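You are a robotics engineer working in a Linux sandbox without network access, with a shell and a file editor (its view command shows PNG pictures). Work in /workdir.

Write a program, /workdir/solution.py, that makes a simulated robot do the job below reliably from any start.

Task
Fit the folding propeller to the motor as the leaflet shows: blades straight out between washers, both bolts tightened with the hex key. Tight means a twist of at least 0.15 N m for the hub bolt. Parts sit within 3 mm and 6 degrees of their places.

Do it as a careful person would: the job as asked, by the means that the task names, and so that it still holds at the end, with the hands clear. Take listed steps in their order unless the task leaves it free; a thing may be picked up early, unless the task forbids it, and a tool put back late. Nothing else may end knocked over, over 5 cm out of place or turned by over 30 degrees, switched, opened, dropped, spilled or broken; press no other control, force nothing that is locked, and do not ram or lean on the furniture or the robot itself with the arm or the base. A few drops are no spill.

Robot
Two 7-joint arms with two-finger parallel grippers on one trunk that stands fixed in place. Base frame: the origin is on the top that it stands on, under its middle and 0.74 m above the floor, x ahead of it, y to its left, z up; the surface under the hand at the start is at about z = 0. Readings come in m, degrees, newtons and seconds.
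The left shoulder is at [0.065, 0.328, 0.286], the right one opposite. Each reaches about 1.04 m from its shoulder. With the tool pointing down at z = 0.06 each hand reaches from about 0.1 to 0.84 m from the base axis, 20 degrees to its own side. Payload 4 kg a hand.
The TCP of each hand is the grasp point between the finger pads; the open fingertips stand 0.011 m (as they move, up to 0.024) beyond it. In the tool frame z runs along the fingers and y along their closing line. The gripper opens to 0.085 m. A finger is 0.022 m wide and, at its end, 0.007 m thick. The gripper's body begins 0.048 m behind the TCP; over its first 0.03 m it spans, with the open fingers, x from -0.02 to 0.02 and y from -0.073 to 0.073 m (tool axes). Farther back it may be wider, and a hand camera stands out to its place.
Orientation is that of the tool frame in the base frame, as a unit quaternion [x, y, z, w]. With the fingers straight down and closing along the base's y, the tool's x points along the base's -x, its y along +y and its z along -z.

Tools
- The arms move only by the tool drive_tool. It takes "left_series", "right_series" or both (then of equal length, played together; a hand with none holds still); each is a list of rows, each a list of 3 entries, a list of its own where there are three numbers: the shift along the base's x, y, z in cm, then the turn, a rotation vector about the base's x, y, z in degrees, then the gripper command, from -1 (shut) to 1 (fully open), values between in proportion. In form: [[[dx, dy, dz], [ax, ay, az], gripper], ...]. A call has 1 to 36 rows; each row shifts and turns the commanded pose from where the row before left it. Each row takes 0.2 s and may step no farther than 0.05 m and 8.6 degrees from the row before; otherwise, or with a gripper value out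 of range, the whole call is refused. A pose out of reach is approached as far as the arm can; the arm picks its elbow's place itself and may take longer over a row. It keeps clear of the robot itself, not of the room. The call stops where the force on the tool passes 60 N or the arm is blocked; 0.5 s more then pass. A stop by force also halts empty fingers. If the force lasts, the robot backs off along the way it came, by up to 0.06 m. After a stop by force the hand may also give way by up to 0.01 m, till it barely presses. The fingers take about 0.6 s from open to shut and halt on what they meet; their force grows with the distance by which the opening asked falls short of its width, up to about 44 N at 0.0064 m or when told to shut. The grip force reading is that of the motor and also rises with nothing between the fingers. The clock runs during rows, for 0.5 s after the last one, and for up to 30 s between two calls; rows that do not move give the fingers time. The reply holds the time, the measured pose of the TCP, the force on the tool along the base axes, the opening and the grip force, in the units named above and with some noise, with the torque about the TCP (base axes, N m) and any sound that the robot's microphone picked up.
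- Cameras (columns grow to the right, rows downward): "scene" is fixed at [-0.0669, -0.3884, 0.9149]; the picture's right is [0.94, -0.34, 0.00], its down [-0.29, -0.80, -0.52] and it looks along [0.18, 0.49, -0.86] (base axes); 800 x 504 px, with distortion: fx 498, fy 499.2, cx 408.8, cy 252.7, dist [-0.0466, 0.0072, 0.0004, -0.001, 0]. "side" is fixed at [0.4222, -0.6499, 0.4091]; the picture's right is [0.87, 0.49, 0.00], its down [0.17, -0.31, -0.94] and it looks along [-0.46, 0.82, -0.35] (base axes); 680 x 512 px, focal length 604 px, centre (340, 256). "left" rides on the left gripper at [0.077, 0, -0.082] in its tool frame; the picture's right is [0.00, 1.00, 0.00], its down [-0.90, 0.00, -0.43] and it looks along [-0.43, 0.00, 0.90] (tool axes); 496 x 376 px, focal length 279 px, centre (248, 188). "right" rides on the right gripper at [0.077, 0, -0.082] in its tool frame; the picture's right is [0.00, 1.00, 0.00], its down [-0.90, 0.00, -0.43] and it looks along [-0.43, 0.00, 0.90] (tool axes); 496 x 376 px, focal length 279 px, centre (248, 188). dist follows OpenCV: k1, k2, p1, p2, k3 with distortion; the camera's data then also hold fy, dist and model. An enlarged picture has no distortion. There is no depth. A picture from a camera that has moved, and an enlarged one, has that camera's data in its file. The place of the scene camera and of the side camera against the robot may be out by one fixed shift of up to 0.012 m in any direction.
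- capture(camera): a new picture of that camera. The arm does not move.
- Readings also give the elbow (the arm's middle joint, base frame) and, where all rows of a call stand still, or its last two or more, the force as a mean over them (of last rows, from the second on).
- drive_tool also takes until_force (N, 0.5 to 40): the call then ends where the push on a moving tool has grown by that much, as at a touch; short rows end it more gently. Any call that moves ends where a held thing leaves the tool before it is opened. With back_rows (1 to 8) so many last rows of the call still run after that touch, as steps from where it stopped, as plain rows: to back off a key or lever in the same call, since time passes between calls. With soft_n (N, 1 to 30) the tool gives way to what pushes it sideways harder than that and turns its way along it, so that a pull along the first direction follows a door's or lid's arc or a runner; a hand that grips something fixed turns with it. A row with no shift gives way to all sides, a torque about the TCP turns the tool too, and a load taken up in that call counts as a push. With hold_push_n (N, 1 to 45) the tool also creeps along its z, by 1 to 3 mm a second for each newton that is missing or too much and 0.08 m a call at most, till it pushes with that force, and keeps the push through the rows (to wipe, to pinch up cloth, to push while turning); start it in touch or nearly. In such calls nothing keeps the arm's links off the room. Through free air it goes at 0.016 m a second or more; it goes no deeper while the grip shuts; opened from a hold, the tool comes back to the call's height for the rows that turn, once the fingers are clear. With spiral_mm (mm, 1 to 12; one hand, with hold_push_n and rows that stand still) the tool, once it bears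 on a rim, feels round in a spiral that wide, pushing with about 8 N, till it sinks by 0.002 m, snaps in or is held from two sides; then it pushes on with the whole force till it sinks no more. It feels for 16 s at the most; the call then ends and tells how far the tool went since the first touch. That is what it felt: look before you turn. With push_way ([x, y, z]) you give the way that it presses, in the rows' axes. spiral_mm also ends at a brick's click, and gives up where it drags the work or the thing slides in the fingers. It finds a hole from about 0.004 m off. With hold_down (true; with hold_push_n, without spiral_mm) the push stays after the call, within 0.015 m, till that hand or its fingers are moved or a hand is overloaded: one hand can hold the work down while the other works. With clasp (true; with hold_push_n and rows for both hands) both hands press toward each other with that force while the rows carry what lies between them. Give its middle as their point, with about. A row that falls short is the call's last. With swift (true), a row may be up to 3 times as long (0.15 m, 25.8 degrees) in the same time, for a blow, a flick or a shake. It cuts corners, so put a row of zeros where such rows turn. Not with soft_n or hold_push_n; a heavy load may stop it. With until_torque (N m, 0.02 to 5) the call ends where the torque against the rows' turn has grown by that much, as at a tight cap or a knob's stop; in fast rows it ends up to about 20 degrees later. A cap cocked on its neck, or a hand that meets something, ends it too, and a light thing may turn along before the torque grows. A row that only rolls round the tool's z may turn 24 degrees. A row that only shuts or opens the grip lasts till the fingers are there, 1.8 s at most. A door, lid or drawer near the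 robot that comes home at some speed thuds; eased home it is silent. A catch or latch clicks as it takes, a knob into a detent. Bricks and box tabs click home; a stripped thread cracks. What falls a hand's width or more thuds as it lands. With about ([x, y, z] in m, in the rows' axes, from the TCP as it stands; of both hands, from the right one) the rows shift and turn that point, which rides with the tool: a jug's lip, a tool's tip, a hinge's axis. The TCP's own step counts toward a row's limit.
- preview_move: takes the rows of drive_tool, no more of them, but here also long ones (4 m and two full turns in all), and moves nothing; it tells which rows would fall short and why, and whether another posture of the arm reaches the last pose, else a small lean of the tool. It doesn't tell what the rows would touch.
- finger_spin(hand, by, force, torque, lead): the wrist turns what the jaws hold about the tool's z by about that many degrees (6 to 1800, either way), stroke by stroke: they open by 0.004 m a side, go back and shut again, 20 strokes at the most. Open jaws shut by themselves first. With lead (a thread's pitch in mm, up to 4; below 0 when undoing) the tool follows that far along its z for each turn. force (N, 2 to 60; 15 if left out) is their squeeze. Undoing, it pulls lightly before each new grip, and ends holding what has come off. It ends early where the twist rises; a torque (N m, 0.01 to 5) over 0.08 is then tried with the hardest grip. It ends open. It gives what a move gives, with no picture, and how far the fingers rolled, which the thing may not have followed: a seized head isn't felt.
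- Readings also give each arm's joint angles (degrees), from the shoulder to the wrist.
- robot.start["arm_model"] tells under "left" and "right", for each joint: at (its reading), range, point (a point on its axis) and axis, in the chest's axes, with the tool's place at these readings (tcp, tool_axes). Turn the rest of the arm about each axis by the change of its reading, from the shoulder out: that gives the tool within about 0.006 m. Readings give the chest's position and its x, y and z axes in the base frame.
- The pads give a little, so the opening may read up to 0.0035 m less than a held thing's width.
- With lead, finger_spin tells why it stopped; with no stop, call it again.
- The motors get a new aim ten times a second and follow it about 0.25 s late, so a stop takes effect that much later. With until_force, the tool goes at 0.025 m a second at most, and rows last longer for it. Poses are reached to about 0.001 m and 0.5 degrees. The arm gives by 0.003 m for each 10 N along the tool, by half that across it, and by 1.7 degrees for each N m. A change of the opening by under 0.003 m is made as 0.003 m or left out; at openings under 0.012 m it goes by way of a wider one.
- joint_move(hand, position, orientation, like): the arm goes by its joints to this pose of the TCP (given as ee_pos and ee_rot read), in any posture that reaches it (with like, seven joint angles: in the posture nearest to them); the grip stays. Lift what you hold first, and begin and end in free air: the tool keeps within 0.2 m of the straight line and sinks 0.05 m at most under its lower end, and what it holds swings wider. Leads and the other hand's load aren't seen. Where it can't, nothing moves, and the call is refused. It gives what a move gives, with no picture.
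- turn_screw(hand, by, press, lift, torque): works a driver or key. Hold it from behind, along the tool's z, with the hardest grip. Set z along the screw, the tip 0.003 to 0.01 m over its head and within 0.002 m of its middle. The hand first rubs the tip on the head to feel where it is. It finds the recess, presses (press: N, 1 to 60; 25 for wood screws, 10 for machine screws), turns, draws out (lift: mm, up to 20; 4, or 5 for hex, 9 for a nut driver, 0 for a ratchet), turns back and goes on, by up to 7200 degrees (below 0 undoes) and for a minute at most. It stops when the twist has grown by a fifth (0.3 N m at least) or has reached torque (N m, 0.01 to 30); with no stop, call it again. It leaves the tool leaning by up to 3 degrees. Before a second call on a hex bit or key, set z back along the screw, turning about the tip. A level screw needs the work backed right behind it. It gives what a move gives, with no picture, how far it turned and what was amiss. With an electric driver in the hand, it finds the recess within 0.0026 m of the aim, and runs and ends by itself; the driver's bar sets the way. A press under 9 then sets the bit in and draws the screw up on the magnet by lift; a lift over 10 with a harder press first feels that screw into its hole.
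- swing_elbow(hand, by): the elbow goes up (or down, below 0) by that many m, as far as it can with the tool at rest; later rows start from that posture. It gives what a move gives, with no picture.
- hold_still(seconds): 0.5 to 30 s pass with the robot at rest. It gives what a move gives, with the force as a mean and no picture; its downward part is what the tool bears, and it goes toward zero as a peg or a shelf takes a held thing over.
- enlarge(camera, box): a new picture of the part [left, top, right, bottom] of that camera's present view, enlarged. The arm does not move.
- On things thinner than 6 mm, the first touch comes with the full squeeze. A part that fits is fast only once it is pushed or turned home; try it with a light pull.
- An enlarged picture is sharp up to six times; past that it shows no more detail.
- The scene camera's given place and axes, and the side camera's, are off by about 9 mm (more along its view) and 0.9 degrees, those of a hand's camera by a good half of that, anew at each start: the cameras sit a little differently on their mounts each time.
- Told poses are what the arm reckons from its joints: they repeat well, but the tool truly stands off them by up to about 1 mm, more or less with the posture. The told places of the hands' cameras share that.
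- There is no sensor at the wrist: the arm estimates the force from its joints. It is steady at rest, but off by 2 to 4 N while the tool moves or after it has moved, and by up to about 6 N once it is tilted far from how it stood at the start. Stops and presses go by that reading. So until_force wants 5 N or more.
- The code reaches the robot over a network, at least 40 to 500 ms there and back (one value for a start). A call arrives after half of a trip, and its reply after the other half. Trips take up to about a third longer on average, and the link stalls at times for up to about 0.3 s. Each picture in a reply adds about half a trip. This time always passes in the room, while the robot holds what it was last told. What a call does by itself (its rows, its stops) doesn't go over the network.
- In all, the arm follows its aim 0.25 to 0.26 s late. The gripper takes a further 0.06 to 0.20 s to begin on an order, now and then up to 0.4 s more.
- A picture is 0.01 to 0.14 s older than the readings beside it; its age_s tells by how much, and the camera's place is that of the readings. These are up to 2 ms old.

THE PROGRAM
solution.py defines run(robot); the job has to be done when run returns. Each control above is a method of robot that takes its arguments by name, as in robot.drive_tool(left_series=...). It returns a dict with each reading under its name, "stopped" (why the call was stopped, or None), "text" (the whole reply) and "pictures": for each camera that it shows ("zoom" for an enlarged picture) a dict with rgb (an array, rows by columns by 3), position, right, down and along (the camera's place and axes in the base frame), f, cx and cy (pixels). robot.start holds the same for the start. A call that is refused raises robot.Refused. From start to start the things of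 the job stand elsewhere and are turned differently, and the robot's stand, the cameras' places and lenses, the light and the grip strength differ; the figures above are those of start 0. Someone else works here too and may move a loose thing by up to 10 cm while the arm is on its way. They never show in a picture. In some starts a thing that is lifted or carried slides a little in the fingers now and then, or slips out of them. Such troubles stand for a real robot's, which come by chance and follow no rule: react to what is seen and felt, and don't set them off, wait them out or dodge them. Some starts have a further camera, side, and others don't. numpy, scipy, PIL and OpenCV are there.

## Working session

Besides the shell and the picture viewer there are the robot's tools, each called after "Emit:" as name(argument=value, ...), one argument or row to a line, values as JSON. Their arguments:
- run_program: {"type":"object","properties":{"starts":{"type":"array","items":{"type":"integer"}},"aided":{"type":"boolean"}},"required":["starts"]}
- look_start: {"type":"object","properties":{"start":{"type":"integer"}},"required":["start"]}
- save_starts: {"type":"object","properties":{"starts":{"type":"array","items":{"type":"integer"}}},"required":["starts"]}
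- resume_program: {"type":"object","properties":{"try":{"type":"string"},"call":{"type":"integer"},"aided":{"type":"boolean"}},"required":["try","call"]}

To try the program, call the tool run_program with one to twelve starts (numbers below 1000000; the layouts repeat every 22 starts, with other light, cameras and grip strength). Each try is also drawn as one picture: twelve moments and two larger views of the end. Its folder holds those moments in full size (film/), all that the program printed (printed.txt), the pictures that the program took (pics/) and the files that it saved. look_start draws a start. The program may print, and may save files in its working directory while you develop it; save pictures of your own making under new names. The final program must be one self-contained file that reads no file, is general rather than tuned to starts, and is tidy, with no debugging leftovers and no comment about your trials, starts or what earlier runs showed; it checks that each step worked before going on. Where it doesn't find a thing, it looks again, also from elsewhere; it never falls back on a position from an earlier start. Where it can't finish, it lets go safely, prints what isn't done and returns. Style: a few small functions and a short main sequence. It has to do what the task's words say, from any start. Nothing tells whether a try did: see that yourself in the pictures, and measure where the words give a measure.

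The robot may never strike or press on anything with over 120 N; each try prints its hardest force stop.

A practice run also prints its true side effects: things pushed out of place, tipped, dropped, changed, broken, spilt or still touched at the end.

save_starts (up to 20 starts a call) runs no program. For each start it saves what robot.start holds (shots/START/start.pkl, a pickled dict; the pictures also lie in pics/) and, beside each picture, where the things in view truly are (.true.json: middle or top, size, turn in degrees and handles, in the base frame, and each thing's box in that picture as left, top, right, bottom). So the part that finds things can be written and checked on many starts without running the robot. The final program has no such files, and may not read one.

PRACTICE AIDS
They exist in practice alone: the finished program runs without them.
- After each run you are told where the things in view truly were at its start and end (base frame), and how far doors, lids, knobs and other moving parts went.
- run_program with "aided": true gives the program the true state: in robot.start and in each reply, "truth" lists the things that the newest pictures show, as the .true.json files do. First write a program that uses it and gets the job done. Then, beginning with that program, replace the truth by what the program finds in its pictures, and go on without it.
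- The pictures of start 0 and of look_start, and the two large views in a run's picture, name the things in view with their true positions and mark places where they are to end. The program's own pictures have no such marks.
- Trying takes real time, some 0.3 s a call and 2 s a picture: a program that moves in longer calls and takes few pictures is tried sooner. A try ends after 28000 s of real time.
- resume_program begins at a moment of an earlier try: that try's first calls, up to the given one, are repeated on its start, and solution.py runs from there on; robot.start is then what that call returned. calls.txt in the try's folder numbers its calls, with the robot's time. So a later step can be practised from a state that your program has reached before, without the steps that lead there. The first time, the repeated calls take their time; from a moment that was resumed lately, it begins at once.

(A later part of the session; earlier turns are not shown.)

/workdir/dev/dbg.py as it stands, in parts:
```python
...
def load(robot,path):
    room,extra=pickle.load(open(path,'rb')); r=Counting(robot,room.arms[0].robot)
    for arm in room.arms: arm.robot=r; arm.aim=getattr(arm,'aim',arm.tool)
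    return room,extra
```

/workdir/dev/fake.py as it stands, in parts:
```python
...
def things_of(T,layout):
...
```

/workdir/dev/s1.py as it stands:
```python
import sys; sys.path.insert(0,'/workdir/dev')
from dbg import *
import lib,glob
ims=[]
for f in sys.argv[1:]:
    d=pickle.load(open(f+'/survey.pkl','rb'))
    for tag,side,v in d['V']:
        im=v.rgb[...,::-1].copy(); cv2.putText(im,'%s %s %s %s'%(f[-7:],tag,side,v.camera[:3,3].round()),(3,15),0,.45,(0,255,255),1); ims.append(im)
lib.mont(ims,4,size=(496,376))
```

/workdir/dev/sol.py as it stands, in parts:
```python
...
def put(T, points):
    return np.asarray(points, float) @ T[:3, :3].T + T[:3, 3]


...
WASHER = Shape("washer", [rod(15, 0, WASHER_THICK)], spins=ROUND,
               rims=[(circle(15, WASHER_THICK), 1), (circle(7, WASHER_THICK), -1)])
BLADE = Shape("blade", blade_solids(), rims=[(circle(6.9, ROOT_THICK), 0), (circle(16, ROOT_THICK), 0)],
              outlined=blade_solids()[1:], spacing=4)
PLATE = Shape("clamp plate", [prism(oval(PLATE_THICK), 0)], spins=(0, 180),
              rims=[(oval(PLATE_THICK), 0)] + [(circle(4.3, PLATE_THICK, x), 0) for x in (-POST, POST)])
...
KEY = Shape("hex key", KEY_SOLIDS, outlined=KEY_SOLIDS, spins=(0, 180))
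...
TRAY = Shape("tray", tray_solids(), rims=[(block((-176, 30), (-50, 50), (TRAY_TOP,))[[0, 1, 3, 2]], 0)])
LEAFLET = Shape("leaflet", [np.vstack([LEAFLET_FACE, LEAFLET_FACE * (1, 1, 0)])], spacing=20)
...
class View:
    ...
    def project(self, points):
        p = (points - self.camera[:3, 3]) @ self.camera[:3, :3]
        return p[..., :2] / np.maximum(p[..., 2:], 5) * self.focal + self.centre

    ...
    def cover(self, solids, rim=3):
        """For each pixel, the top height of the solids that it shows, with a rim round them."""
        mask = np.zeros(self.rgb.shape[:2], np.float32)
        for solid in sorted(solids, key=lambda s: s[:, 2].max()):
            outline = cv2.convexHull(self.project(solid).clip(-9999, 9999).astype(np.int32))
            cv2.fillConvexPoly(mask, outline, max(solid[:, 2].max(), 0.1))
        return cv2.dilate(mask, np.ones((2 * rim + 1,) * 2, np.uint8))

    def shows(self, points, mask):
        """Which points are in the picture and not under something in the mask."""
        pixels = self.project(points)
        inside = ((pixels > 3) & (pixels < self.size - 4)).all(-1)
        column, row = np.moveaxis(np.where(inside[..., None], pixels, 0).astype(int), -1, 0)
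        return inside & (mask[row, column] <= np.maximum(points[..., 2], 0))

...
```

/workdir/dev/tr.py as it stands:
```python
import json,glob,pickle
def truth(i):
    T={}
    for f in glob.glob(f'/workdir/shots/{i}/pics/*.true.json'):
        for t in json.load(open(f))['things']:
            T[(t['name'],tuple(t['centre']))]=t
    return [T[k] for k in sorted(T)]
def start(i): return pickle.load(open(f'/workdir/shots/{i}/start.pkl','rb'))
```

Emit:
run_program(
  starts=[0,1,2,3,4,5,6,7,8,9],
  aided=true,
)

```text
start 0: the program ran to its end; ended at 99 s after 36 calls; force stops 0; side effects: none; picture: runs/024_start0/film.png
truly, at the start (base frame, m): propeller blade middle [0.197, 0.548, 0.007], turned 4.0 degrees; nylon washer middle [0.055, -0.075, 0.016], turned -90.0 degrees; nylon washer middle [0.102, -0.075, 0.016], turned -90.0 degrees; propeller blade middle [0.192, 0.681, 0.007], turned 6.0 degrees; nylon washer middle [0.055, -0.125, 0.016], turned -90.0 degrees; nylon washer middle [0.102, -0.125, 0.016], turned -90.0 degrees; clamp plate middle [0.099, -0.218, 0.004], turned -146.0 degrees; hub bolt middle [0.145, -0.075, 0.015], turned -90.0 degrees; hub bolt middle [0.171, -0.114, 0.012], turned -83.0 degrees; t-handle hex key middle [0.205, -0.1, 0.066], turned -90.0 degrees; leaflet middle [0.467, 0.18, 0.133], turned -84.0 degrees; tape measure middle [0.52, -0.27, 0.033], turned -107.0 degrees
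truly, at the end (base frame, m): propeller blade middle [0.197, 0.548, 0.007], turned 4.0 degrees; nylon washer middle [0.055, -0.075, 0.016], turned -90.0 degrees; nylon washer middle [0.102, -0.075, 0.016], turned -90.0 degrees; propeller blade middle [0.192, 0.681, 0.007], turned 6.0 degrees; nylon washer middle [0.055, -0.125, 0.016], turned -90.0 degrees; nylon washer middle [0.102, -0.125, 0.016], turned -90.0 degrees; clamp plate middle [0.099, -0.218, 0.004], turned -146.0 degrees; hub bolt middle [0.145, -0.075, 0.015], turned -90.0 degrees; hub bolt middle [0.171, -0.114, 0.012], turned -83.0 degrees; t-handle hex key middle [0.205, -0.1, 0.066], turned -90.0 degrees; leaflet middle [0.467, 0.18, 0.133], turned -84.0 degrees; tape measure middle [0.52, -0.27, 0.033], turned -107.0 degrees
36 ['wide', 'wide', 'wide', 'wide', 'tray']

start 1: the program ran to its end; ended at 96 s after 41 calls; force stops 0; side effects: none; picture: runs/024_start1/film.png
truly, at the start (base frame, m): propeller blade middle [0.184, -0.017, 0.007], turned 163.0 degrees; nylon washer middle [0.245, 0.575, 0.016], turned 90.0 degrees; nylon washer middle [0.198, 0.575, 0.016], turned 90.0 degrees; propeller blade middle [0.203, -0.157, 0.007], turned -12.0 degrees; nylon washer middle [0.245, 0.625, 0.016], turned 90.0 degrees; nylon washer middle [0.198, 0.625, 0.016], turned 90.0 degrees; clamp plate middle [0.262, 0.17, 0.004], turned -158.0 degrees; hub bolt middle [0.137, 0.566, 0.012], turned 32.0 degrees; hub bolt middle [0.158, 0.605, 0.012], turned -40.0 degrees; t-handle hex key middle [0.095, 0.6, 0.066], turned 90.0 degrees; tape measure middle [-0.22, 0.77, 0.033], turned 73.0 degrees
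truly, at the end (base frame, m): propeller blade middle [0.184, -0.017, 0.007], turned 163.0 degrees; nylon washer middle [0.245, 0.575, 0.016], turned 90.0 degrees; nylon washer middle [0.198, 0.575, 0.016], turned 90.0 degrees; propeller blade middle [0.203, -0.157, 0.007], turned -12.0 degrees; nylon washer middle [0.245, 0.625, 0.016], turned 90.0 degrees; nylon washer middle [0.198, 0.625, 0.016], turned 90.0 degrees; clamp plate middle [0.262, 0.17, 0.004], turned -158.0 degrees; hub bolt middle [0.137, 0.566, 0.012], turned 32.0 degrees; hub bolt middle [0.158, 0.605, 0.012], turned -40.0 degrees; t-handle hex key middle [0.095, 0.6, 0.066], turned 90.0 degrees
no leaflet in truth
41 ['wide', 'wide', 'wide', 'wide', 'tray']

start 2: the program ran to its end; ended at 74 s after 34 calls; force stops 0; side effects: none; picture: runs/024_start2/film.png
truly, at the start (base frame, m): propeller blade middle [0.226, 0.511, 0.007], turned -34.0 degrees; nylon washer middle [0.055, -0.075, 0.016], turned -90.0 degrees; nylon washer middle [0.122, -0.071, 0.012], turned -87.0 degrees; propeller blade middle [0.135, 0.707, 0.007], turned 24.0 degrees; nylon washer middle [0.055, -0.125, 0.016], turned -90.0 degrees; nylon washer middle [0.102, -0.125, 0.016], turned -90.0 degrees; clamp plate middle [0.032, 0.178, 0.004], turned 147.0 degrees; hub bolt middle [0.168, -0.077, 0.012], turned 68.0 degrees; hub bolt middle [0.145, -0.125, 0.015], turned -90.0 degrees; leaflet middle [0.39, 0.186, 0.133], turned -94.0 degrees; t-handle hex key middle [0.205, -0.1, 0.066], turned -90.0 degrees; washer carton middle [0.545, 0.755, 0.035], turned -86.0 degrees
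truly, at the end (base frame, m): propeller blade middle [0.226, 0.511, 0.007], turned -34.0 degrees; nylon washer middle [0.055, -0.075, 0.016], turned -90.0 degrees; nylon washer middle [0.122, -0.071, 0.012], turned -87.0 degrees; propeller blade middle [0.135, 0.707, 0.007], turned 24.0 degrees; nylon washer middle [0.055, -0.125, 0.016], turned -90.0 degrees; nylon washer middle [0.102, -0.125, 0.016], turned -90.0 degrees; clamp plate middle [0.032, 0.178, 0.004], turned 147.0 degrees; hub bolt middle [0.168, -0.077, 0.012], turned 68.0 degrees; hub bolt middle [0.145, -0.125, 0.015], turned -90.0 degrees; t-handle hex key middle [0.205, -0.1, 0.066], turned -90.0 degrees; leaflet middle [0.39, 0.186, 0.133], turned -94.0 degrees; tape measure middle [0.52, -0.27, 0.033], turned -107.0 degrees
34 ['wide', 'wide', 'wide', 'wide', 'tray']

start 3: the program ran to its end; ended at 101 s after 40 calls; force stops 0; side effects: none; picture: runs/024_start3/film.png
truly, at the start (base frame, m): propeller blade middle [0.262, 0.03, 0.007], turned -13.0 degrees; nylon washer middle [0.055, -0.575, 0.016], turned -90.0 degrees; nylon washer middle [0.102, -0.575, 0.016], turned -90.0 degrees; propeller blade middle [0.245, 0.218, 0.007], turned 47.0 degrees; nylon washer middle [0.055, -0.625, 0.016], turned -90.0 degrees; nylon washer middle [0.102, -0.625, 0.016], turned -90.0 degrees; clamp plate middle [0.056, -0.119, 0.004], turned -58.0 degrees; hub bolt middle [0.145, -0.575, 0.015], turned -90.0 degrees; hub bolt middle [0.164, -0.625, 0.012], turned -15.0 degrees; leaflet middle [0.431, -0.37, 0.133], turned -78.0 degrees; t-handle hex key middle [0.205, -0.6, 0.066], turned -90.0 degrees
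truly, at the end (base frame, m): propeller blade middle [0.262, 0.03, 0.007], turned -13.0 degrees; nylon washer middle [0.055, -0.575, 0.016], turned -90.0 degrees; nylon washer middle [0.102, -0.575, 0.016], turned -90.0 degrees; propeller blade middle [0.245, 0.218, 0.007], turned 47.0 degrees; nylon washer middle [0.055, -0.625, 0.016], turned -90.0 degrees; nylon washer middle [0.102, -0.625, 0.016], turned -90.0 degrees; clamp plate middle [0.056, -0.119, 0.004], turned -58.0 degrees; hub bolt middle [0.145, -0.575, 0.015], turned -90.0 degrees; hub bolt middle [0.164, -0.625, 0.012], turned -15.0 degrees; t-handle hex key middle [0.205, -0.6, 0.066], turned -90.0 degrees; leaflet middle [0.431, -0.37, 0.133], turned -78.0 degrees; tape measure middle [0.52, -0.77, 0.033], turned -107.0 degrees
40 ['wide', 'wide', 'wide', 'wide', 'tray']

start 4: the program ran to its end; ended at 101 s after 39 calls; force stops 0; side effects: none; picture: runs/024_start4/film.png
truly, at the start (base frame, m): propeller blade middle [0.238, 0.077, 0.007], turned 0.0 degrees; nylon washer middle [0.055, -0.575, 0.016], turned -90.0 degrees; nylon washer middle [0.103, -0.575, 0.016], turned -88.0 degrees; propeller blade middle [0.177, 0.234, 0.007], turned 1.0 degrees; nylon washer middle [0.055, -0.625, 0.016], turned -90.0 degrees; nylon washer middle [0.102, -0.625, 0.016], turned -90.0 degrees; clamp plate middle [0.065, -0.225, 0.004], turned 126.0 degrees; hub bolt middle [0.145, -0.575, 0.015], turned -90.0 degrees; hub bolt middle [0.145, -0.625, 0.015], turned -90.0 degrees; t-handle hex key middle [0.205, -0.6, 0.066], turned -90.0 degrees; leaflet middle [0.364, -0.221, 0.133], turned -78.0 degrees
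truly, at the end (base frame, m): propeller blade middle [0.238, 0.077, 0.007], turned 0.0 degrees; nylon washer middle [0.055, -0.575, 0.016], turned -90.0 degrees; nylon washer middle [0.103, -0.575, 0.016], turned -88.0 degrees; propeller blade middle [0.177, 0.234, 0.007], turned 1.0 degrees; nylon washer middle [0.055, -0.625, 0.016], turned -90.0 degrees; nylon washer middle [0.102, -0.625, 0.016], turned -90.0 degrees; clamp plate middle [0.065, -0.225, 0.004], turned 126.0 degrees; hub bolt middle [0.145, -0.575, 0.015], turned -90.0 degrees; hub bolt middle [0.145, -0.625, 0.015], turned -90.0 degrees; t-handle hex key middle [0.205, -0.6, 0.066], turned -90.0 degrees; tape measure middle [0.52, -0.77, 0.033], turned -107.0 degrees; leaflet middle [0.364, -0.221, 0.133], turned -78.0 degrees
39 ['wide', 'wide', 'wide', 'wide', 'tray']

start 5: the program ran to its end; ended at 77 s after 37 calls; force stops 0; side effects: none; picture: runs/024_start5/film.png
truly, at the start (base frame, m): propeller blade middle [0.174, 0.548, 0.007], turned -1.0 degrees; nylon washer middle [0.055, -0.075, 0.016], turned -90.0 degrees; nylon washer middle [0.102, -0.075, 0.016], turned -90.0 degrees; propeller blade middle [0.173, 0.7, 0.007], turned 158.0 degrees; nylon washer middle [0.055, -0.125, 0.016], turned -90.0 degrees; nylon washer middle [0.102, -0.125, 0.016], turned -90.0 degrees; clamp plate middle [0.025, 0.141, 0.004], turned 59.0 degrees; hub bolt middle [0.145, -0.075, 0.015], turned -90.0 degrees; hub bolt middle [0.149, -0.107, 0.011], turned 100.0 degrees; t-handle hex key middle [0.205, -0.1, 0.066], turned -90.0 degrees; leaflet middle [0.315, 0.222, 0.133], turned -90.0 degrees; tape measure middle [0.52, -0.27, 0.033], turned -107.0 degrees
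truly, at the end (base frame, m): propeller blade middle [0.174, 0.548, 0.007], turned -1.0 degrees; nylon washer middle [0.055, -0.075, 0.016], turned -90.0 degrees; nylon washer middle [0.102, -0.075, 0.016], turned -90.0 degrees; propeller blade middle [0.173, 0.7, 0.007], turned 158.0 degrees; nylon washer middle [0.055, -0.125, 0.016], turned -90.0 degrees; nylon washer middle [0.102, -0.125, 0.016], turned -90.0 degrees; clamp plate middle [0.025, 0.141, 0.004], turned 59.0 degrees; hub bolt middle [0.145, -0.075, 0.015], turned -90.0 degrees; hub bolt middle [0.149, -0.107, 0.011], turned 100.0 degrees; t-handle hex key middle [0.205, -0.1, 0.066], turned -90.0 degrees; leaflet middle [0.315, 0.222, 0.133], turned -90.0 degrees
37 ['wide', 'wide', 'wide', 'wide', 'tray']

start 6: the program ran to its end; ended at 82 s after 35 calls; force stops 0; side effects: none; picture: runs/024_start6/film.png
truly, at the start (base frame, m): propeller blade middle [0.26, 0.471, 0.007], turned -8.0 degrees; nylon washer middle [0.055, -0.075, 0.016], turned -90.0 degrees; nylon washer middle [0.102, -0.075, 0.016], turned -90.0 degrees; propeller blade middle [0.155, 0.616, 0.007], turned -31.0 degrees; nylon washer middle [0.055, -0.125, 0.016], turned -90.0 degrees; nylon washer middle [0.102, -0.125, 0.016], turned -90.0 degrees; clamp plate middle [0.061, 0.11, 0.004], turned -128.0 degrees; hub bolt middle [0.145, -0.075, 0.015], turned -90.0 degrees; hub bolt middle [0.145, -0.125, 0.015], turned -90.0 degrees; leaflet middle [0.39, 0.14, 0.133], turned -82.0 degrees; t-handle hex key middle [0.205, -0.1, 0.066], turned -90.0 degrees; tape measure middle [0.52, -0.27, 0.033], turned -107.0 degrees; washer carton middle [0.545, 0.755, 0.035], turned -86.0 degrees
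truly, at the end (base frame, m): propeller blade middle [0.26, 0.471, 0.007], turned -8.0 degrees; nylon washer middle [0.055, -0.075, 0.016], turned -90.0 degrees; nylon washer middle [0.102, -0.075, 0.016], turned -90.0 degrees; propeller blade middle [0.155, 0.616, 0.007], turned -31.0 degrees; nylon washer middle [0.055, -0.125, 0.016], turned -90.0 degrees; nylon washer middle [0.102, -0.125, 0.016], turned -90.0 degrees; clamp plate middle [0.061, 0.11, 0.004], turned -128.0 degrees; hub bolt middle [0.145, -0.075, 0.015], turned -90.0 degrees; hub bolt middle [0.145, -0.125, 0.015], turned -90.0 degrees; t-handle hex key middle [0.205, -0.1, 0.066], turned -90.0 degrees; leaflet middle [0.39, 0.14, 0.133], turned -82.0 degrees; tape measure middle [0.52, -0.27, 0.033], turned -107.0 degrees
35 ['wide', 'wide', 'wide', 'wide', 'tray']

start 7: the program ran to its end; ended at 96 s after 37 calls; force stops 0; side effects: none; picture: runs/024_start7/film.png
truly, at the start (base frame, m): propeller blade middle [0.176, -0.504, 0.007], turned -148.0 degrees; nylon washer middle [0.245, 0.075, 0.016], turned 90.0 degrees; nylon washer middle [0.198, 0.075, 0.016], turned 90.0 degrees; propeller blade middle [0.097, -0.687, 0.007], turned -177.0 degrees; nylon washer middle [0.245, 0.125, 0.016], turned 90.0 degrees; nylon washer middle [0.198, 0.125, 0.016], turned 90.0 degrees; clamp plate middle [0.063, -0.21, 0.004], turned -107.0 degrees; hub bolt middle [0.155, 0.075, 0.015], turned 90.0 degrees; hub bolt middle [0.139, 0.126, 0.012], turned 37.0 degrees
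truly, at the end (base frame, m): propeller blade middle [0.176, -0.504, 0.007], turned -148.0 degrees; nylon washer middle [0.245, 0.075, 0.016], turned 90.0 degrees; nylon washer middle [0.198, 0.075, 0.016], turned 90.0 degrees; propeller blade middle [0.097, -0.687, 0.007], turned -177.0 degrees; nylon washer middle [0.245, 0.125, 0.016], turned 90.0 degrees; nylon washer middle [0.198, 0.125, 0.016], turned 90.0 degrees; clamp plate middle [0.063, -0.21, 0.004], turned -107.0 degrees; hub bolt middle [0.155, 0.075, 0.015], turned 90.0 degrees; hub bolt middle [0.139, 0.126, 0.012], turned 37.0 degrees; t-handle hex key middle [0.095, 0.1, 0.066], turned 90.0 degrees
no leaflet in truth
37 ['wide', 'wide', 'wide', 'wide', 'tray']

start 8: the program ran to its end; ended at 100 s after 38 calls; force stops 0; side effects: none; picture: runs/024_start8/film.png
truly, at the start (base frame, m): propeller blade middle [0.176, -0.569, 0.007], turned 177.0 degrees; nylon washer middle [0.295, 0.075, 0.016], turned 90.0 degrees; nylon washer middle [0.249, 0.075, 0.016], turned 90.0 degrees; propeller blade middle [0.226, -0.736, 0.007], turned -50.0 degrees; nylon washer middle [0.295, 0.125, 0.016], turned 90.0 degrees; nylon washer middle [0.248, 0.125, 0.016], turned 90.0 degrees; clamp plate middle [0.314, -0.44, 0.004], turned -15.0 degrees; hub bolt middle [0.205, 0.075, 0.015], turned 90.0 degrees; hub bolt middle [0.184, 0.12, 0.012], turned 23.0 degrees
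truly, at the end (base frame, m): propeller blade middle [0.176, -0.569, 0.007], turned 177.0 degrees; nylon washer middle [0.295, 0.075, 0.016], turned 90.0 degrees; nylon washer middle [0.249, 0.075, 0.016], turned 90.0 degrees; propeller blade middle [0.226, -0.736, 0.007], turned -50.0 degrees; nylon washer middle [0.295, 0.125, 0.016], turned 90.0 degrees; nylon washer middle [0.248, 0.125, 0.016], turned 90.0 degrees; clamp plate middle [0.314, -0.44, 0.004], turned -15.0 degrees; hub bolt middle [0.205, 0.075, 0.015], turned 90.0 degrees; hub bolt middle [0.184, 0.12, 0.012], turned 23.0 degrees; t-handle hex key middle [0.145, 0.1, 0.066], turned 90.0 degrees
no leaflet in truth
38 ['wide', 'wide', 'wide', 'wide', 'tray']

start 9: the program ran to its end; ended at 101 s after 40 calls; force stops 0; side effects: none; picture: runs/024_start9/film.png
truly, at the start (base frame, m): propeller blade middle [0.175, -0.471, 0.007], turned -169.0 degrees; nylon washer middle [0.295, 0.125, 0.016], turned 90.0 degrees; nylon washer middle [0.248, 0.125, 0.016], turned 90.0 degrees; propeller blade middle [0.183, -0.648, 0.007], turned 168.0 degrees; nylon washer middle [0.295, 0.175, 0.016], turned 90.0 degrees; nylon washer middle [0.248, 0.175, 0.016], turned 90.0 degrees; clamp plate middle [0.324, -0.004, 0.004], turned -25.0 degrees; hub bolt middle [0.205, 0.125, 0.015], turned 90.0 degrees; hub bolt middle [0.205, 0.175, 0.015], turned 90.0 degrees; t-handle hex key middle [0.145, 0.15, 0.066], turned 90.0 degrees
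truly, at the end (base frame, m): propeller blade middle [0.175, -0.471, 0.007], turned -169.0 degrees; nylon washer middle [0.295, 0.125, 0.016], turned 90.0 degrees; nylon washer middle [0.248, 0.125, 0.016], turned 90.0 degrees; propeller blade middle [0.183, -0.648, 0.007], turned 168.0 degrees; nylon washer middle [0.295, 0.175, 0.016], turned 90.0 degrees; nylon washer middle [0.248, 0.175, 0.016], turned 90.0 degrees; clamp plate middle [0.324, -0.004, 0.004], turned -25.0 degrees; hub bolt middle [0.205, 0.125, 0.015], turned 90.0 degrees; hub bolt middle [0.205, 0.175, 0.015], turned 90.0 degrees; t-handle hex key middle [0.145, 0.15, 0.066], turned 90.0 degrees
no leaflet in truth
40 ['wide', 'wide', 'wide', 'wide', 'tray']
```

```bash
cd /workdir/dev; sed -i 's/lib.mont(ims,4,size=(496,376))/lib.mont(ims,5,size=(396,300))/' s1.py; python3 s1.py ../runs/024_start{0,1,2,4,7,8}
```

```text
(no output)
```

View /tmp/a.png

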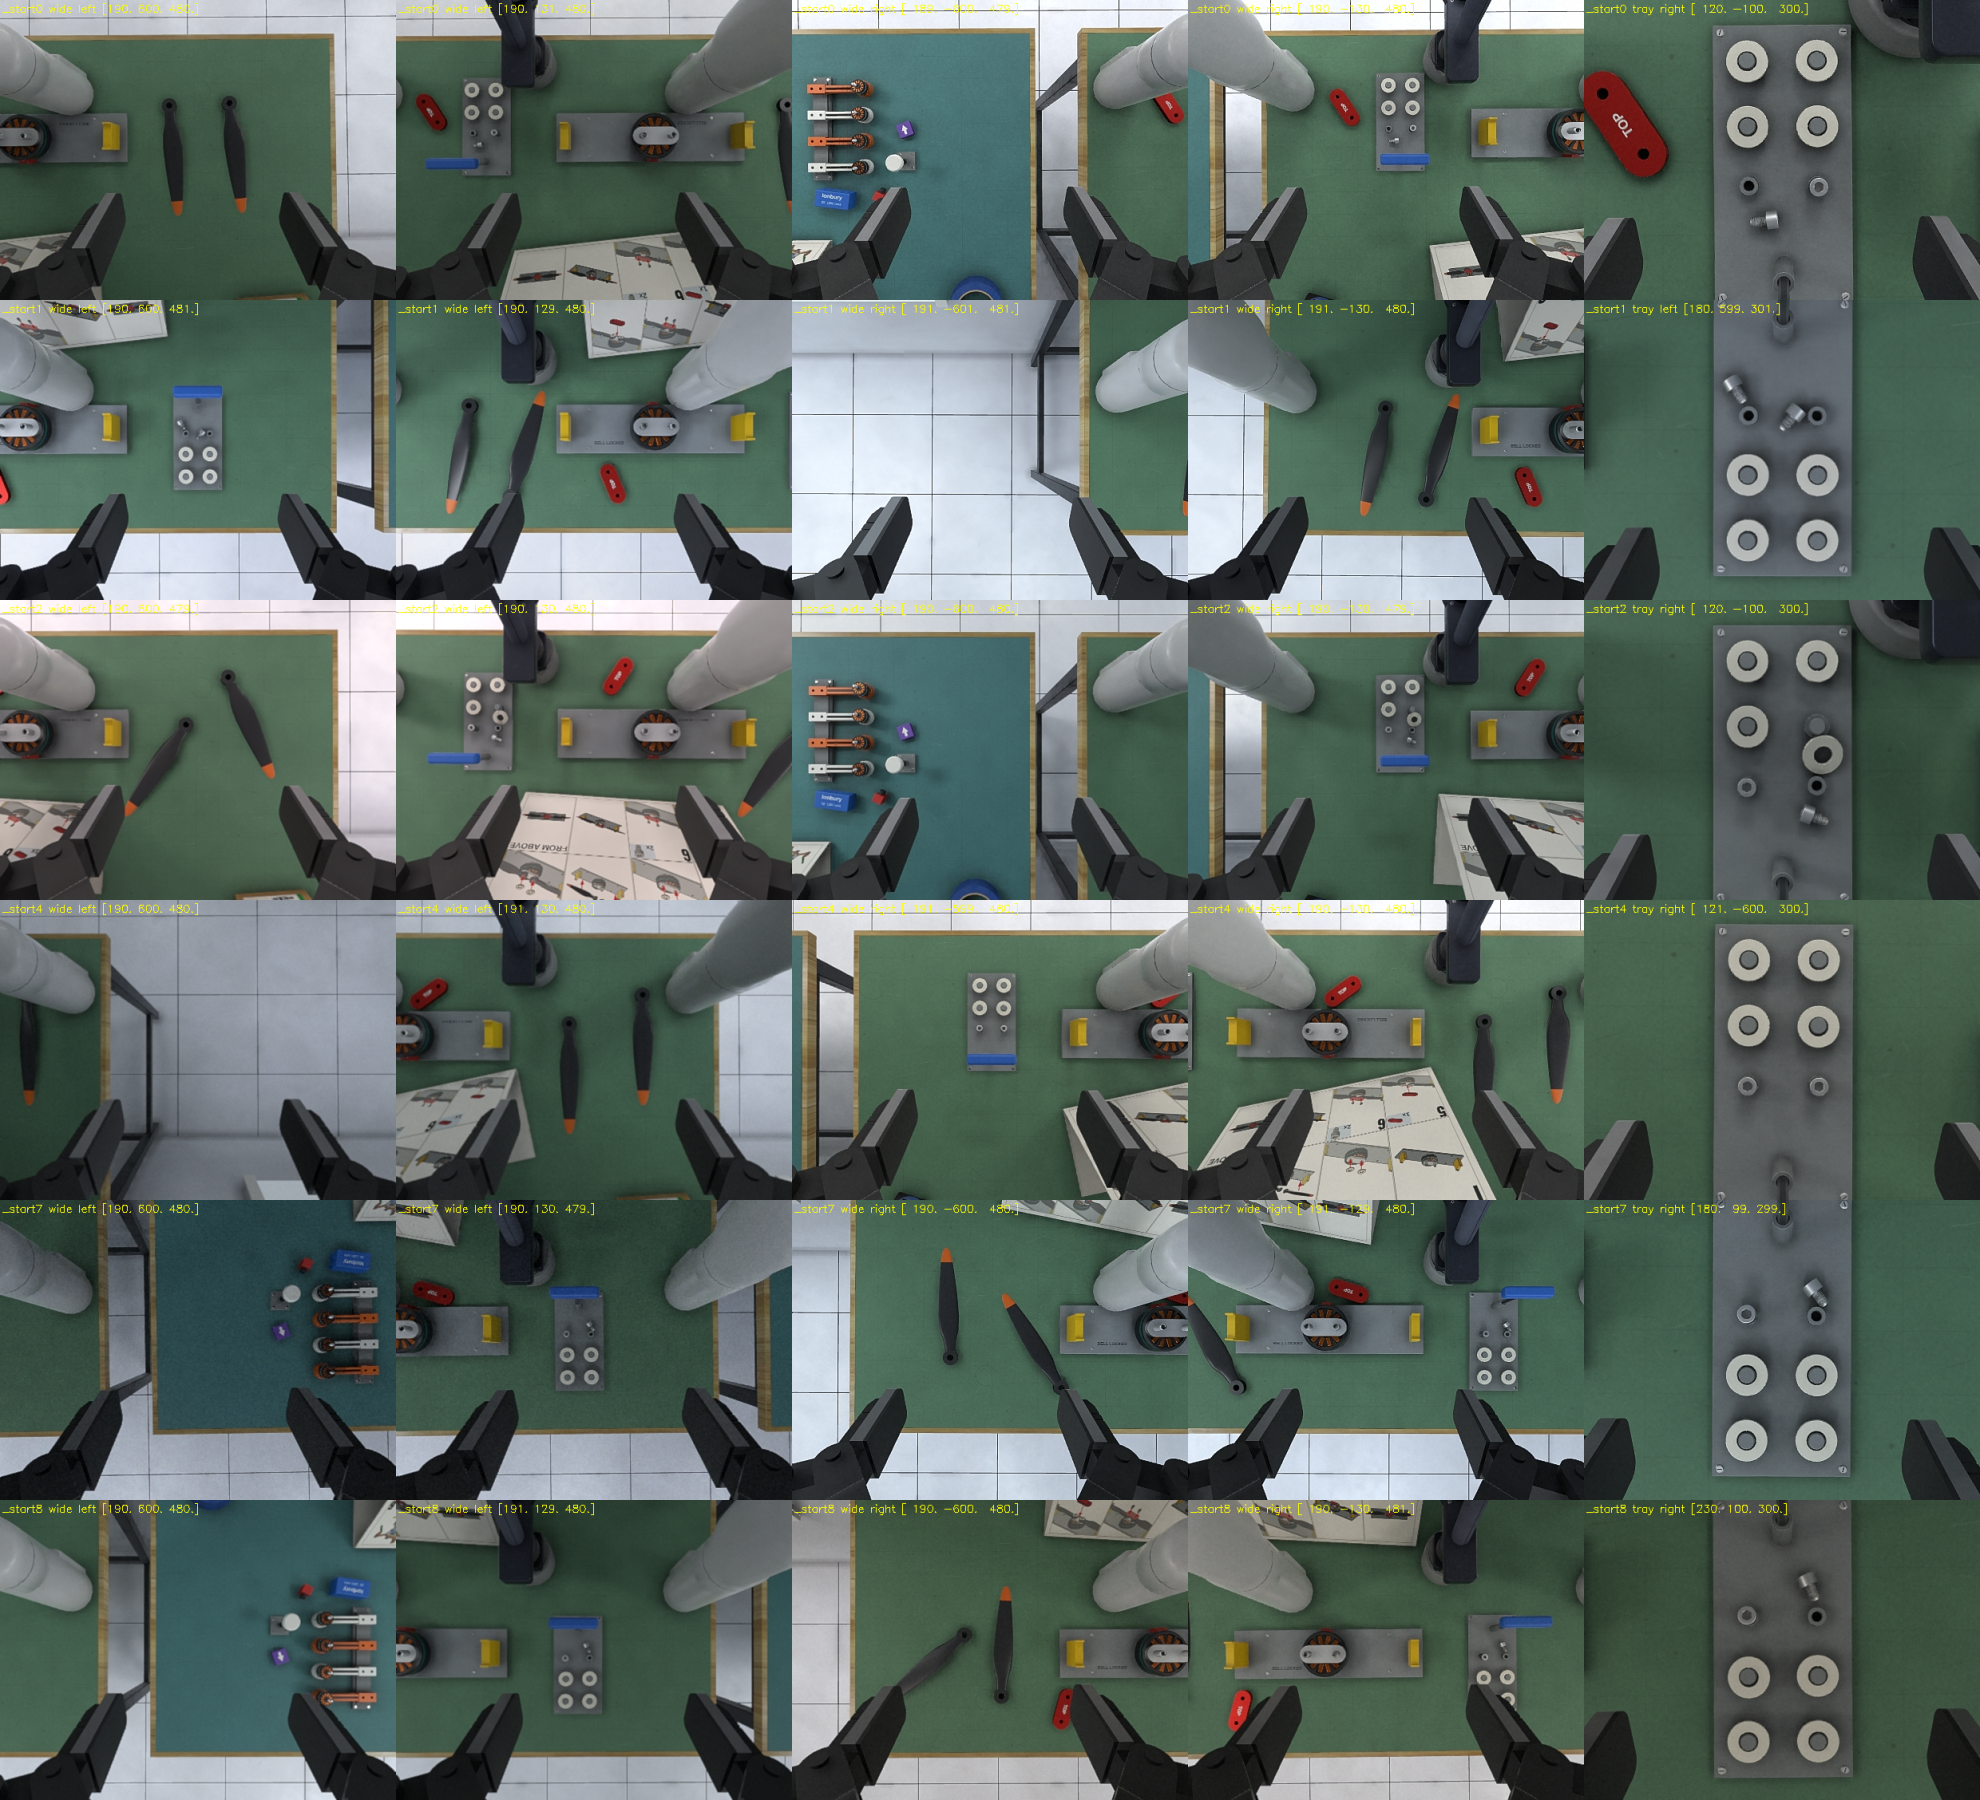

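Emit:
run_program(
  starts=[11,12,13,15,16,17,18,19],
  aided=true,
)

```text
start 11: the program ran to its end; ended at 105 s after 41 calls; force stops 0; side effects: none; picture: runs/025_start11/film.png
truly, at the start (base frame, m): propeller blade middle [0.234, 0.07, 0.007], turned 5.0 degrees; nylon washer middle [0.055, -0.575, 0.016], turned -90.0 degrees; nylon washer middle [0.102, -0.575, 0.016], turned -90.0 degrees; propeller blade middle [0.22, 0.236, 0.007], turned 48.0 degrees; nylon washer middle [0.055, -0.625, 0.016], turned -90.0 degrees; nylon washer middle [0.102, -0.625, 0.016], turned -90.0 degrees; clamp plate middle [0.051, -0.1, 0.004], turned -8.0 degrees; hub bolt middle [0.169, -0.566, 0.012], turned 40.0 degrees; hub bolt middle [0.145, -0.625, 0.015], turned -90.0 degrees; t-handle hex key middle [0.205, -0.6, 0.066], turned -90.0 degrees; leaflet middle [0.397, -0.249, 0.133], turned -90.0 degrees; washer carton middle [0.545, 0.255, 0.035], turned -86.0 degrees
truly, at the end (base frame, m): propeller blade middle [0.234, 0.07, 0.007], turned 5.0 degrees; nylon washer middle [0.055, -0.575, 0.016], turned -90.0 degrees; nylon washer middle [0.102, -0.575, 0.016], turned -90.0 degrees; propeller blade middle [0.22, 0.236, 0.007], turned 48.0 degrees; nylon washer middle [0.055, -0.625, 0.016], turned -90.0 degrees; nylon washer middle [0.102, -0.625, 0.016], turned -90.0 degrees; clamp plate middle [0.051, -0.1, 0.004], turned -8.0 degrees; hub bolt middle [0.169, -0.566, 0.012], turned 40.0 degrees; hub bolt middle [0.145, -0.625, 0.015], turned -90.0 degrees; t-handle hex key middle [0.205, -0.6, 0.066], turned -90.0 degrees; leaflet middle [0.397, -0.249, 0.133], turned -90.0 degrees
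41 ['wide', 'wide', 'wide', 'wide', 'tray']

start 12: the program ran to its end; ended at 94 s after 36 calls; force stops 0; side effects: none; picture: runs/025_start12/film.png
truly, at the start (base frame, m): propeller blade middle [0.136, -0.569, 0.007], turned -176.0 degrees; nylon washer middle [0.245, 0.075, 0.016], turned 90.0 degrees; nylon washer middle [0.198, 0.075, 0.016], turned 90.0 degrees; propeller blade middle [0.004, -0.683, 0.007], turned -171.0 degrees; nylon washer middle [0.245, 0.125, 0.016], turned 90.0 degrees; nylon washer middle [0.198, 0.125, 0.016], turned 90.0 degrees; clamp plate middle [0.251, -0.201, 0.004], turned 96.0 degrees; hub bolt middle [0.155, 0.075, 0.015], turned 90.0 degrees; hub bolt middle [0.142, 0.123, 0.012], turned 73.0 degrees
truly, at the end (base frame, m): propeller blade middle [0.136, -0.569, 0.007], turned -176.0 degrees; nylon washer middle [0.245, 0.075, 0.016], turned 90.0 degrees; nylon washer middle [0.198, 0.075, 0.016], turned 90.0 degrees; propeller blade middle [0.004, -0.683, 0.007], turned -171.0 degrees; nylon washer middle [0.245, 0.125, 0.016], turned 90.0 degrees; nylon washer middle [0.198, 0.125, 0.016], turned 90.0 degrees; clamp plate middle [0.251, -0.201, 0.004], turned 96.0 degrees; hub bolt middle [0.155, 0.075, 0.015], turned 90.0 degrees; hub bolt middle [0.142, 0.123, 0.012], turned 73.0 degrees; t-handle hex key middle [0.095, 0.1, 0.066], turned 90.0 degrees
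no leaflet in truth
36 ['wide', 'wide', 'wide', 'wide', 'tray']

start 13: the program ran to its end; ended at 98 s after 39 calls; force stops 0; side effects: none; picture: runs/025_start13/film.png
truly, at the start (base frame, m): propeller blade middle [0.19, -0.524, 0.007], turned 154.0 degrees; nylon washer middle [0.245, 0.075, 0.016], turned 90.0 degrees; nylon washer middle [0.198, 0.075, 0.016], turned 90.0 degrees; propeller blade middle [0.212, -0.679, 0.007], turned -160.0 degrees; nylon washer middle [0.245, 0.125, 0.016], turned 90.0 degrees; nylon washer middle [0.198, 0.125, 0.016], turned 90.0 degrees; clamp plate middle [0.265, -0.094, 0.004], turned -36.0 degrees; hub bolt middle [0.134, 0.076, 0.012], turned 143.0 degrees; hub bolt middle [0.138, 0.115, 0.012], turned 156.0 degrees
truly, at the end (base frame, m): propeller blade middle [0.19, -0.524, 0.007], turned 154.0 degrees; nylon washer middle [0.245, 0.075, 0.016], turned 90.0 degrees; nylon washer middle [0.198, 0.075, 0.016], turned 90.0 degrees; propeller blade middle [0.212, -0.679, 0.007], turned -160.0 degrees; nylon washer middle [0.245, 0.125, 0.016], turned 90.0 degrees; nylon washer middle [0.198, 0.125, 0.016], turned 90.0 degrees; clamp plate middle [0.265, -0.094, 0.004], turned -36.0 degrees; hub bolt middle [0.134, 0.076, 0.012], turned 143.0 degrees; hub bolt middle [0.138, 0.115, 0.012], turned 156.0 degrees; t-handle hex key middle [0.095, 0.1, 0.066], turned 90.0 degrees
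no leaflet in truth
39 ['wide', 'wide', 'wide', 'wide', 'tray']

start 15: the program ran to its end; ended at 84 s after 36 calls; force stops 0; side effects: none; picture: runs/025_start15/film.png
truly, at the start (base frame, m): propeller blade middle [0.114, 0.56, 0.007], turned -4.0 degrees; nylon washer middle [0.055, -0.075, 0.016], turned -90.0 degrees; nylon washer middle [0.102, -0.075, 0.016], turned -86.0 degrees; propeller blade middle [0.126, 0.738, 0.007], turned 112.0 degrees; nylon washer middle [0.055, -0.125, 0.016], turned -90.0 degrees; nylon washer middle [0.102, -0.125, 0.016], turned -90.0 degrees; clamp plate middle [0.077, -0.203, 0.004], turned -171.0 degrees; hub bolt middle [0.145, -0.075, 0.015], turned -90.0 degrees; hub bolt middle [0.145, -0.125, 0.015], turned -90.0 degrees; t-handle hex key middle [0.205, -0.1, 0.066], turned -90.0 degrees; leaflet middle [0.381, 0.258, 0.133], turned -111.0 degrees; washer carton middle [0.545, 0.755, 0.035], turned -86.0 degrees; tape measure middle [0.52, -0.27, 0.033], turned -107.0 degrees
truly, at the end (base frame, m): propeller blade middle [0.114, 0.56, 0.007], turned -4.0 degrees; nylon washer middle [0.055, -0.075, 0.016], turned -90.0 degrees; nylon washer middle [0.102, -0.075, 0.016], turned -86.0 degrees; propeller blade middle [0.126, 0.738, 0.007], turned 112.0 degrees; nylon washer middle [0.055, -0.125, 0.016], turned -90.0 degrees; nylon washer middle [0.102, -0.125, 0.016], turned -90.0 degrees; clamp plate middle [0.077, -0.203, 0.004], turned -171.0 degrees; hub bolt middle [0.145, -0.075, 0.015], turned -90.0 degrees; hub bolt middle [0.145, -0.125, 0.015], turned -90.0 degrees; t-handle hex key middle [0.205, -0.1, 0.066], turned -90.0 degrees; tape measure middle [0.52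, -0.27, 0.033], turned -107.0 degrees; leaflet middle [0.381, 0.258, 0.133], turned -111.0 degrees
36 ['wide', 'wide', 'wide', 'wide', 'tray']

start 16: the program ran to its end; ended at 104 s after 42 calls; force stops 0; side effects: none; picture: runs/025_start16/film.png
truly, at the start (base frame, m): propeller blade middle [0.204, 0.012, 0.007], turned -158.0 degrees; nylon washer middle [0.245, 0.575, 0.016], turned 90.0 degrees; nylon washer middle [0.198, 0.575, 0.016], turned 90.0 degrees; propeller blade middle [0.085, -0.175, 0.007], turned -152.0 degrees; nylon washer middle [0.245, 0.625, 0.016], turned 90.0 degrees; nylon washer middle [0.198, 0.625, 0.016], turned 90.0 degrees; clamp plate middle [0.162, 0.514, 0.004], turned 164.0 degrees; hub bolt middle [0.155, 0.575, 0.015], turned 90.0 degrees; hub bolt middle [0.155, 0.625, 0.015], turned 90.0 degrees; t-handle hex key middle [0.095, 0.6, 0.066], turned 90.0 degrees; tape measure middle [-0.22, 0.77, 0.033], turned 73.0 degrees
truly, at the end (base frame, m): propeller blade middle [0.204, 0.012, 0.007], turned -158.0 degrees; nylon washer middle [0.245, 0.575, 0.016], turned 90.0 degrees; nylon washer middle [0.198, 0.575, 0.016], turned 90.0 degrees; propeller blade middle [0.085, -0.175, 0.007], turned -152.0 degrees; nylon washer middle [0.245, 0.625, 0.016], turned 90.0 degrees; nylon washer middle [0.198, 0.625, 0.016], turned 90.0 degrees; clamp plate middle [0.162, 0.514, 0.004], turned 164.0 degrees; hub bolt middle [0.155, 0.575, 0.015], turned 90.0 degrees; hub bolt middle [0.155, 0.625, 0.015], turned 90.0 degrees; t-handle hex key middle [0.095, 0.6, 0.066], turned 90.0 degrees; leaflet middle [-0.156, 0.353, 0.133], turned 79.0 degrees
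no leaflet in truth
42 ['wide', 'wide', 'wide', 'wide', 'tray']

start 17: the program ran to its end; ended at 78 s after 36 calls; force stops 0; side effects: none; picture: runs/025_start17/film.png
truly, at the start (base frame, m): propeller blade middle [0.076, 0.54, 0.007], turned -19.0 degrees; nylon washer middle [0.055, -0.075, 0.016], turned -90.0 degrees; nylon washer middle [0.102, -0.075, 0.016], turned -90.0 degrees; propeller blade middle [0.119, 0.742, 0.007], turned 127.0 degrees; nylon washer middle [0.055, -0.125, 0.016], turned -90.0 degrees; nylon washer middle [0.102, -0.125, 0.016], turned -90.0 degrees; clamp plate middle [0.208, 0.027, 0.004], turned -138.0 degrees; hub bolt middle [0.145, -0.075, 0.015], turned -90.0 degrees; hub bolt middle [0.145, -0.125, 0.015], turned -90.0 degrees; t-handle hex key middle [0.205, -0.1, 0.066], turned -90.0 degrees; washer carton middle [0.545, 0.755, 0.035], turned -86.0 degrees; leaflet middle [0.374, 0.343, 0.133], turned -74.0 degrees
truly, at the end (base frame, m): propeller blade middle [0.076, 0.54, 0.007], turned -19.0 degrees; nylon washer middle [0.055, -0.075, 0.016], turned -90.0 degrees; nylon washer middle [0.102, -0.075, 0.016], turned -90.0 degrees; propeller blade middle [0.119, 0.742, 0.007], turned 127.0 degrees; nylon washer middle [0.055, -0.125, 0.016], turned -90.0 degrees; nylon washer middle [0.102, -0.125, 0.016], turned -90.0 degrees; clamp plate middle [0.208, 0.027, 0.004], turned -138.0 degrees; hub bolt middle [0.145, -0.075, 0.015], turned -90.0 degrees; hub bolt middle [0.145, -0.125, 0.015], turned -90.0 degrees; t-handle hex key middle [0.205, -0.1, 0.066], turned -90.0 degrees; tape measure middle [0.52, -0.27, 0.033], turned -107.0 degrees
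36 ['wide', 'wide', 'wide', 'wide', 'tray']

start 18: the program ran to its end; ended at 110 s after 40 calls; force stops 0; side effects: none; picture: runs/025_start18/film.png
truly, at the start (base frame, m): propeller blade middle [0.204, 0.003, 0.007], turned -146.0 degrees; nylon washer middle [0.245, 0.575, 0.016], turned 90.0 degrees; nylon washer middle [0.198, 0.575, 0.016], turned 90.0 degrees; propeller blade middle [0.073, -0.189, 0.007], turned 167.0 degrees; nylon washer middle [0.245, 0.625, 0.016], turned 90.0 degrees; nylon washer middle [0.198, 0.625, 0.016], turned 90.0 degrees; clamp plate middle [0.263, 0.457, 0.004], turned -57.0 degrees; hub bolt middle [0.155, 0.575, 0.015], turned 90.0 degrees; hub bolt middle [0.155, 0.625, 0.015], turned 90.0 degrees; t-handle hex key middle [0.095, 0.6, 0.066], turned 90.0 degrees
truly, at the end (base frame, m): propeller blade middle [0.204, 0.003, 0.007], turned -146.0 degrees; nylon washer middle [0.245, 0.575, 0.016], turned 90.0 degrees; nylon washer middle [0.198, 0.575, 0.016], turned 90.0 degrees; propeller blade middle [0.073, -0.189, 0.007], turned 167.0 degrees; nylon washer middle [0.245, 0.625, 0.016], turned 90.0 degrees; nylon washer middle [0.198, 0.625, 0.016], turned 90.0 degrees; clamp plate middle [0.263, 0.457, 0.004], turned -57.0 degrees; hub bolt middle [0.155, 0.575, 0.015], turned 90.0 degrees; hub bolt middle [0.155, 0.625, 0.015], turned 90.0 degrees; t-handle hex key middle [0.095, 0.6, 0.066], turned 90.0 degrees
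no leaflet in truth
40 ['wide', 'wide', 'wide', 'wide', 'tray']

start 19: the program ran to its end; ended at 92 s after 42 calls; force stops 0; side effects: none; picture: runs/025_start19/film.png
truly, at the start (base frame, m): propeller blade middle [0.158, -0.124, 0.007], turned -4.0 degrees; nylon washer middle [0.295, 0.525, 0.016], turned 90.0 degrees; nylon washer middle [0.248, 0.525, 0.016], turned 90.0 degrees; propeller blade middle [0.128, -0.219, 0.007], turned -173.0 degrees; nylon washer middle [0.295, 0.575, 0.016], turned 90.0 degrees; nylon washer middle [0.248, 0.575, 0.016], turned 90.0 degrees; clamp plate middle [0.322, 0.248, 0.004], turned 113.0 degrees; hub bolt middle [0.205, 0.525, 0.015], turned 90.0 degrees; hub bolt middle [0.205, 0.575, 0.015], turned 90.0 degrees; t-handle hex key middle [0.145, 0.55, 0.066], turned 90.0 degrees
truly, at the end (base frame, m): propeller blade middle [0.158, -0.124, 0.007], turned -4.0 degrees; nylon washer middle [0.295, 0.525, 0.016], turned 90.0 degrees; nylon washer middle [0.248, 0.525, 0.016], turned 90.0 degrees; propeller blade middle [0.128, -0.219, 0.007], turned -173.0 degrees; nylon washer middle [0.295, 0.575, 0.016], turned 90.0 degrees; nylon washer middle [0.248, 0.575, 0.016], turned 90.0 degrees; clamp plate middle [0.322, 0.248, 0.004], turned 113.0 degrees; hub bolt middle [0.205, 0.525, 0.015], turned 90.0 degrees; hub bolt middle [0.205, 0.575, 0.015], turned 90.0 degrees; t-handle hex key middle [0.145, 0.55, 0.066], turned 90.0 degrees
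no leaflet in truth
42 ['wide', 'wide', 'wide', 'wide', 'tray']
```

```bash
cd /workdir/dev; cat > s3.py <<'E'
import sys; sys.path.insert(0,'/workdir/dev')
from dbg import *
from fake import *
import glob
R={}
def add(k,v,p):
    p=np.array(p,float)
    if not v.shows(p[None],v.cover(v.hand,25))[0]: return
    u,w=v.project(p).round().astype(int); c=cv2.cvtColor(cv2.blur(v.rgb,(3,3)).astype(np.float32)/255,cv2.COLOR_RGB2HSV)
    g=(c[...,0]>90)&(c[...,0]<210)&(c[...,1]>.2); h=c[w,u].copy(); h[0]=(h[0]+60)%360-60; h[2]/=np.median(c[g][:,2]); R.setdefault(k,[]).append(h)
for f in sorted(glob.glob('../runs/02[45]_*')):
    d=pickle.load(open(f+'/survey.pkl','rb')); L=int(f.split('start')[1])%22; th=things_of(d['T'],L); rig=th[-1].pose; tray=[t for t in th if t.shape is TRAY][0].pose
    for tag,side,v in d['V']:
        for t in th:
            if t.shape is BLADE: add('orange',v,put(t.pose,(216,0,6))); add('body',v,put(t.pose,(100,0,8))); add('green',v,put(t.pose,(170,30,0)))
            if t.shape is PLATE: add('red',v,put(t.pose,(18,10,8)))
            if t.shape is KEY: add('blue',v,put(t.pose,(10,0,122)))
            if t.shape is WASHER: add('washer',v,put(t.pose,(11,0,2.5)))
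            if t.shape is LEAFLET: add('paper',v,put(t.pose,(4,150,6)))
        for x in (-177,177): add('yellow',v,put(rig,(x,0,54)))
        add('bar',v,put(rig,(0,11,52))); add('tray',v,put(tray,(-20,35,5)))
        add('teal',v,put(tray,(-60,-480,0)))
for k,h in R.items():
    print(k,len(h)); print(np.percentile(h,[0,3,10,50,90,97,100],axis=0).T)
E
python3 s3.py
```

```text
orange 45
[[ 18.14  18.64  18.85  21.3   22.18 124.53 260.  ]
 [  0.02   0.21   0.66   0.8    0.84   0.85   0.86]
 [  1.51   1.56   1.59   1.72   1.97   2.04   2.12]]
body 59
[[-60.   -45.2  120.   210.   240.   260.   280.  ]
 [  0.     0.02   0.03   0.07   0.15   0.17   0.19]
 [  0.35   0.35   0.37   0.42   0.55   0.61   0.7 ]]
green 51
[[-20.    61.3  126.32 132.41 144.   146.57 148.  ]
 [  0.01   0.02   0.24   0.27   0.31   0.33   0.33]
 [  0.77   0.81   0.88   1.     1.11   1.47   1.71]]
yellow 72
[[43.85 44.43 45.48 47.14 49.28 49.71 50.27]
 [ 0.67  0.71  0.75  0.83  0.88  0.88  0.89]
 [ 1.67  1.7   1.75  1.85  2.03  2.06  2.23]]
bar 38
[[-40.   -22.89  28.   180.   220.68 227.67 228.  ]
 [  0.01   0.01   0.01   0.04   0.09   0.11   0.13]
 [  1.21   1.23   1.29   1.55   1.78   1.9    1.93]]
washer 178
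[[ 26.09  28.89  40.77  52.5  114.   146.9  165.  ]
 [  0.01   0.02   0.04   0.07   0.12   0.14   0.15]
 [  1.31   1.68   1.8    1.93   2.06   2.13   2.25]]
red 35
[[  0.55   0.71   0.81   1.8    2.78  89.85 201.18]
 [  0.04   0.08   0.79   0.82   0.85   0.87   0.89]
 [  0.92   0.97   1.     1.36   1.75   2.14   2.18]]
blue 29
[[217.26 217.53 217.97 218.69 219.7  220.04 221.32]
 [  0.63   0.66   0.67   0.72   0.76   0.78   0.79]
 [  1.42   1.43   1.45   1.53   1.62   1.63   1.63]]
tray 48
[[-60.    33.45  91.5  184.29 205.71 212.53 216.  ]
 [  0.02   0.02   0.03   0.06   0.12   0.13   0.14]
 [  0.76   0.91   1.02   1.1    1.15   1.18   1.19]]
teal 11
[[170.   170.52 171.72 181.4  183.43 184.85 185.45]
 [  0.33   0.33   0.33   0.38   0.4    0.42   0.43]
 [  1.     1.01   1.02   1.05   1.06   1.06   1.06]]
paper 14
[[ 45.    48.25  53.53  67.29 120.   132.2  140.  ]
 [  0.02   0.02   0.03   0.07   0.08   0.09   0.1 ]
 [  1.27   1.27   1.29   1.45   1.67   1.72   1.73]]
```

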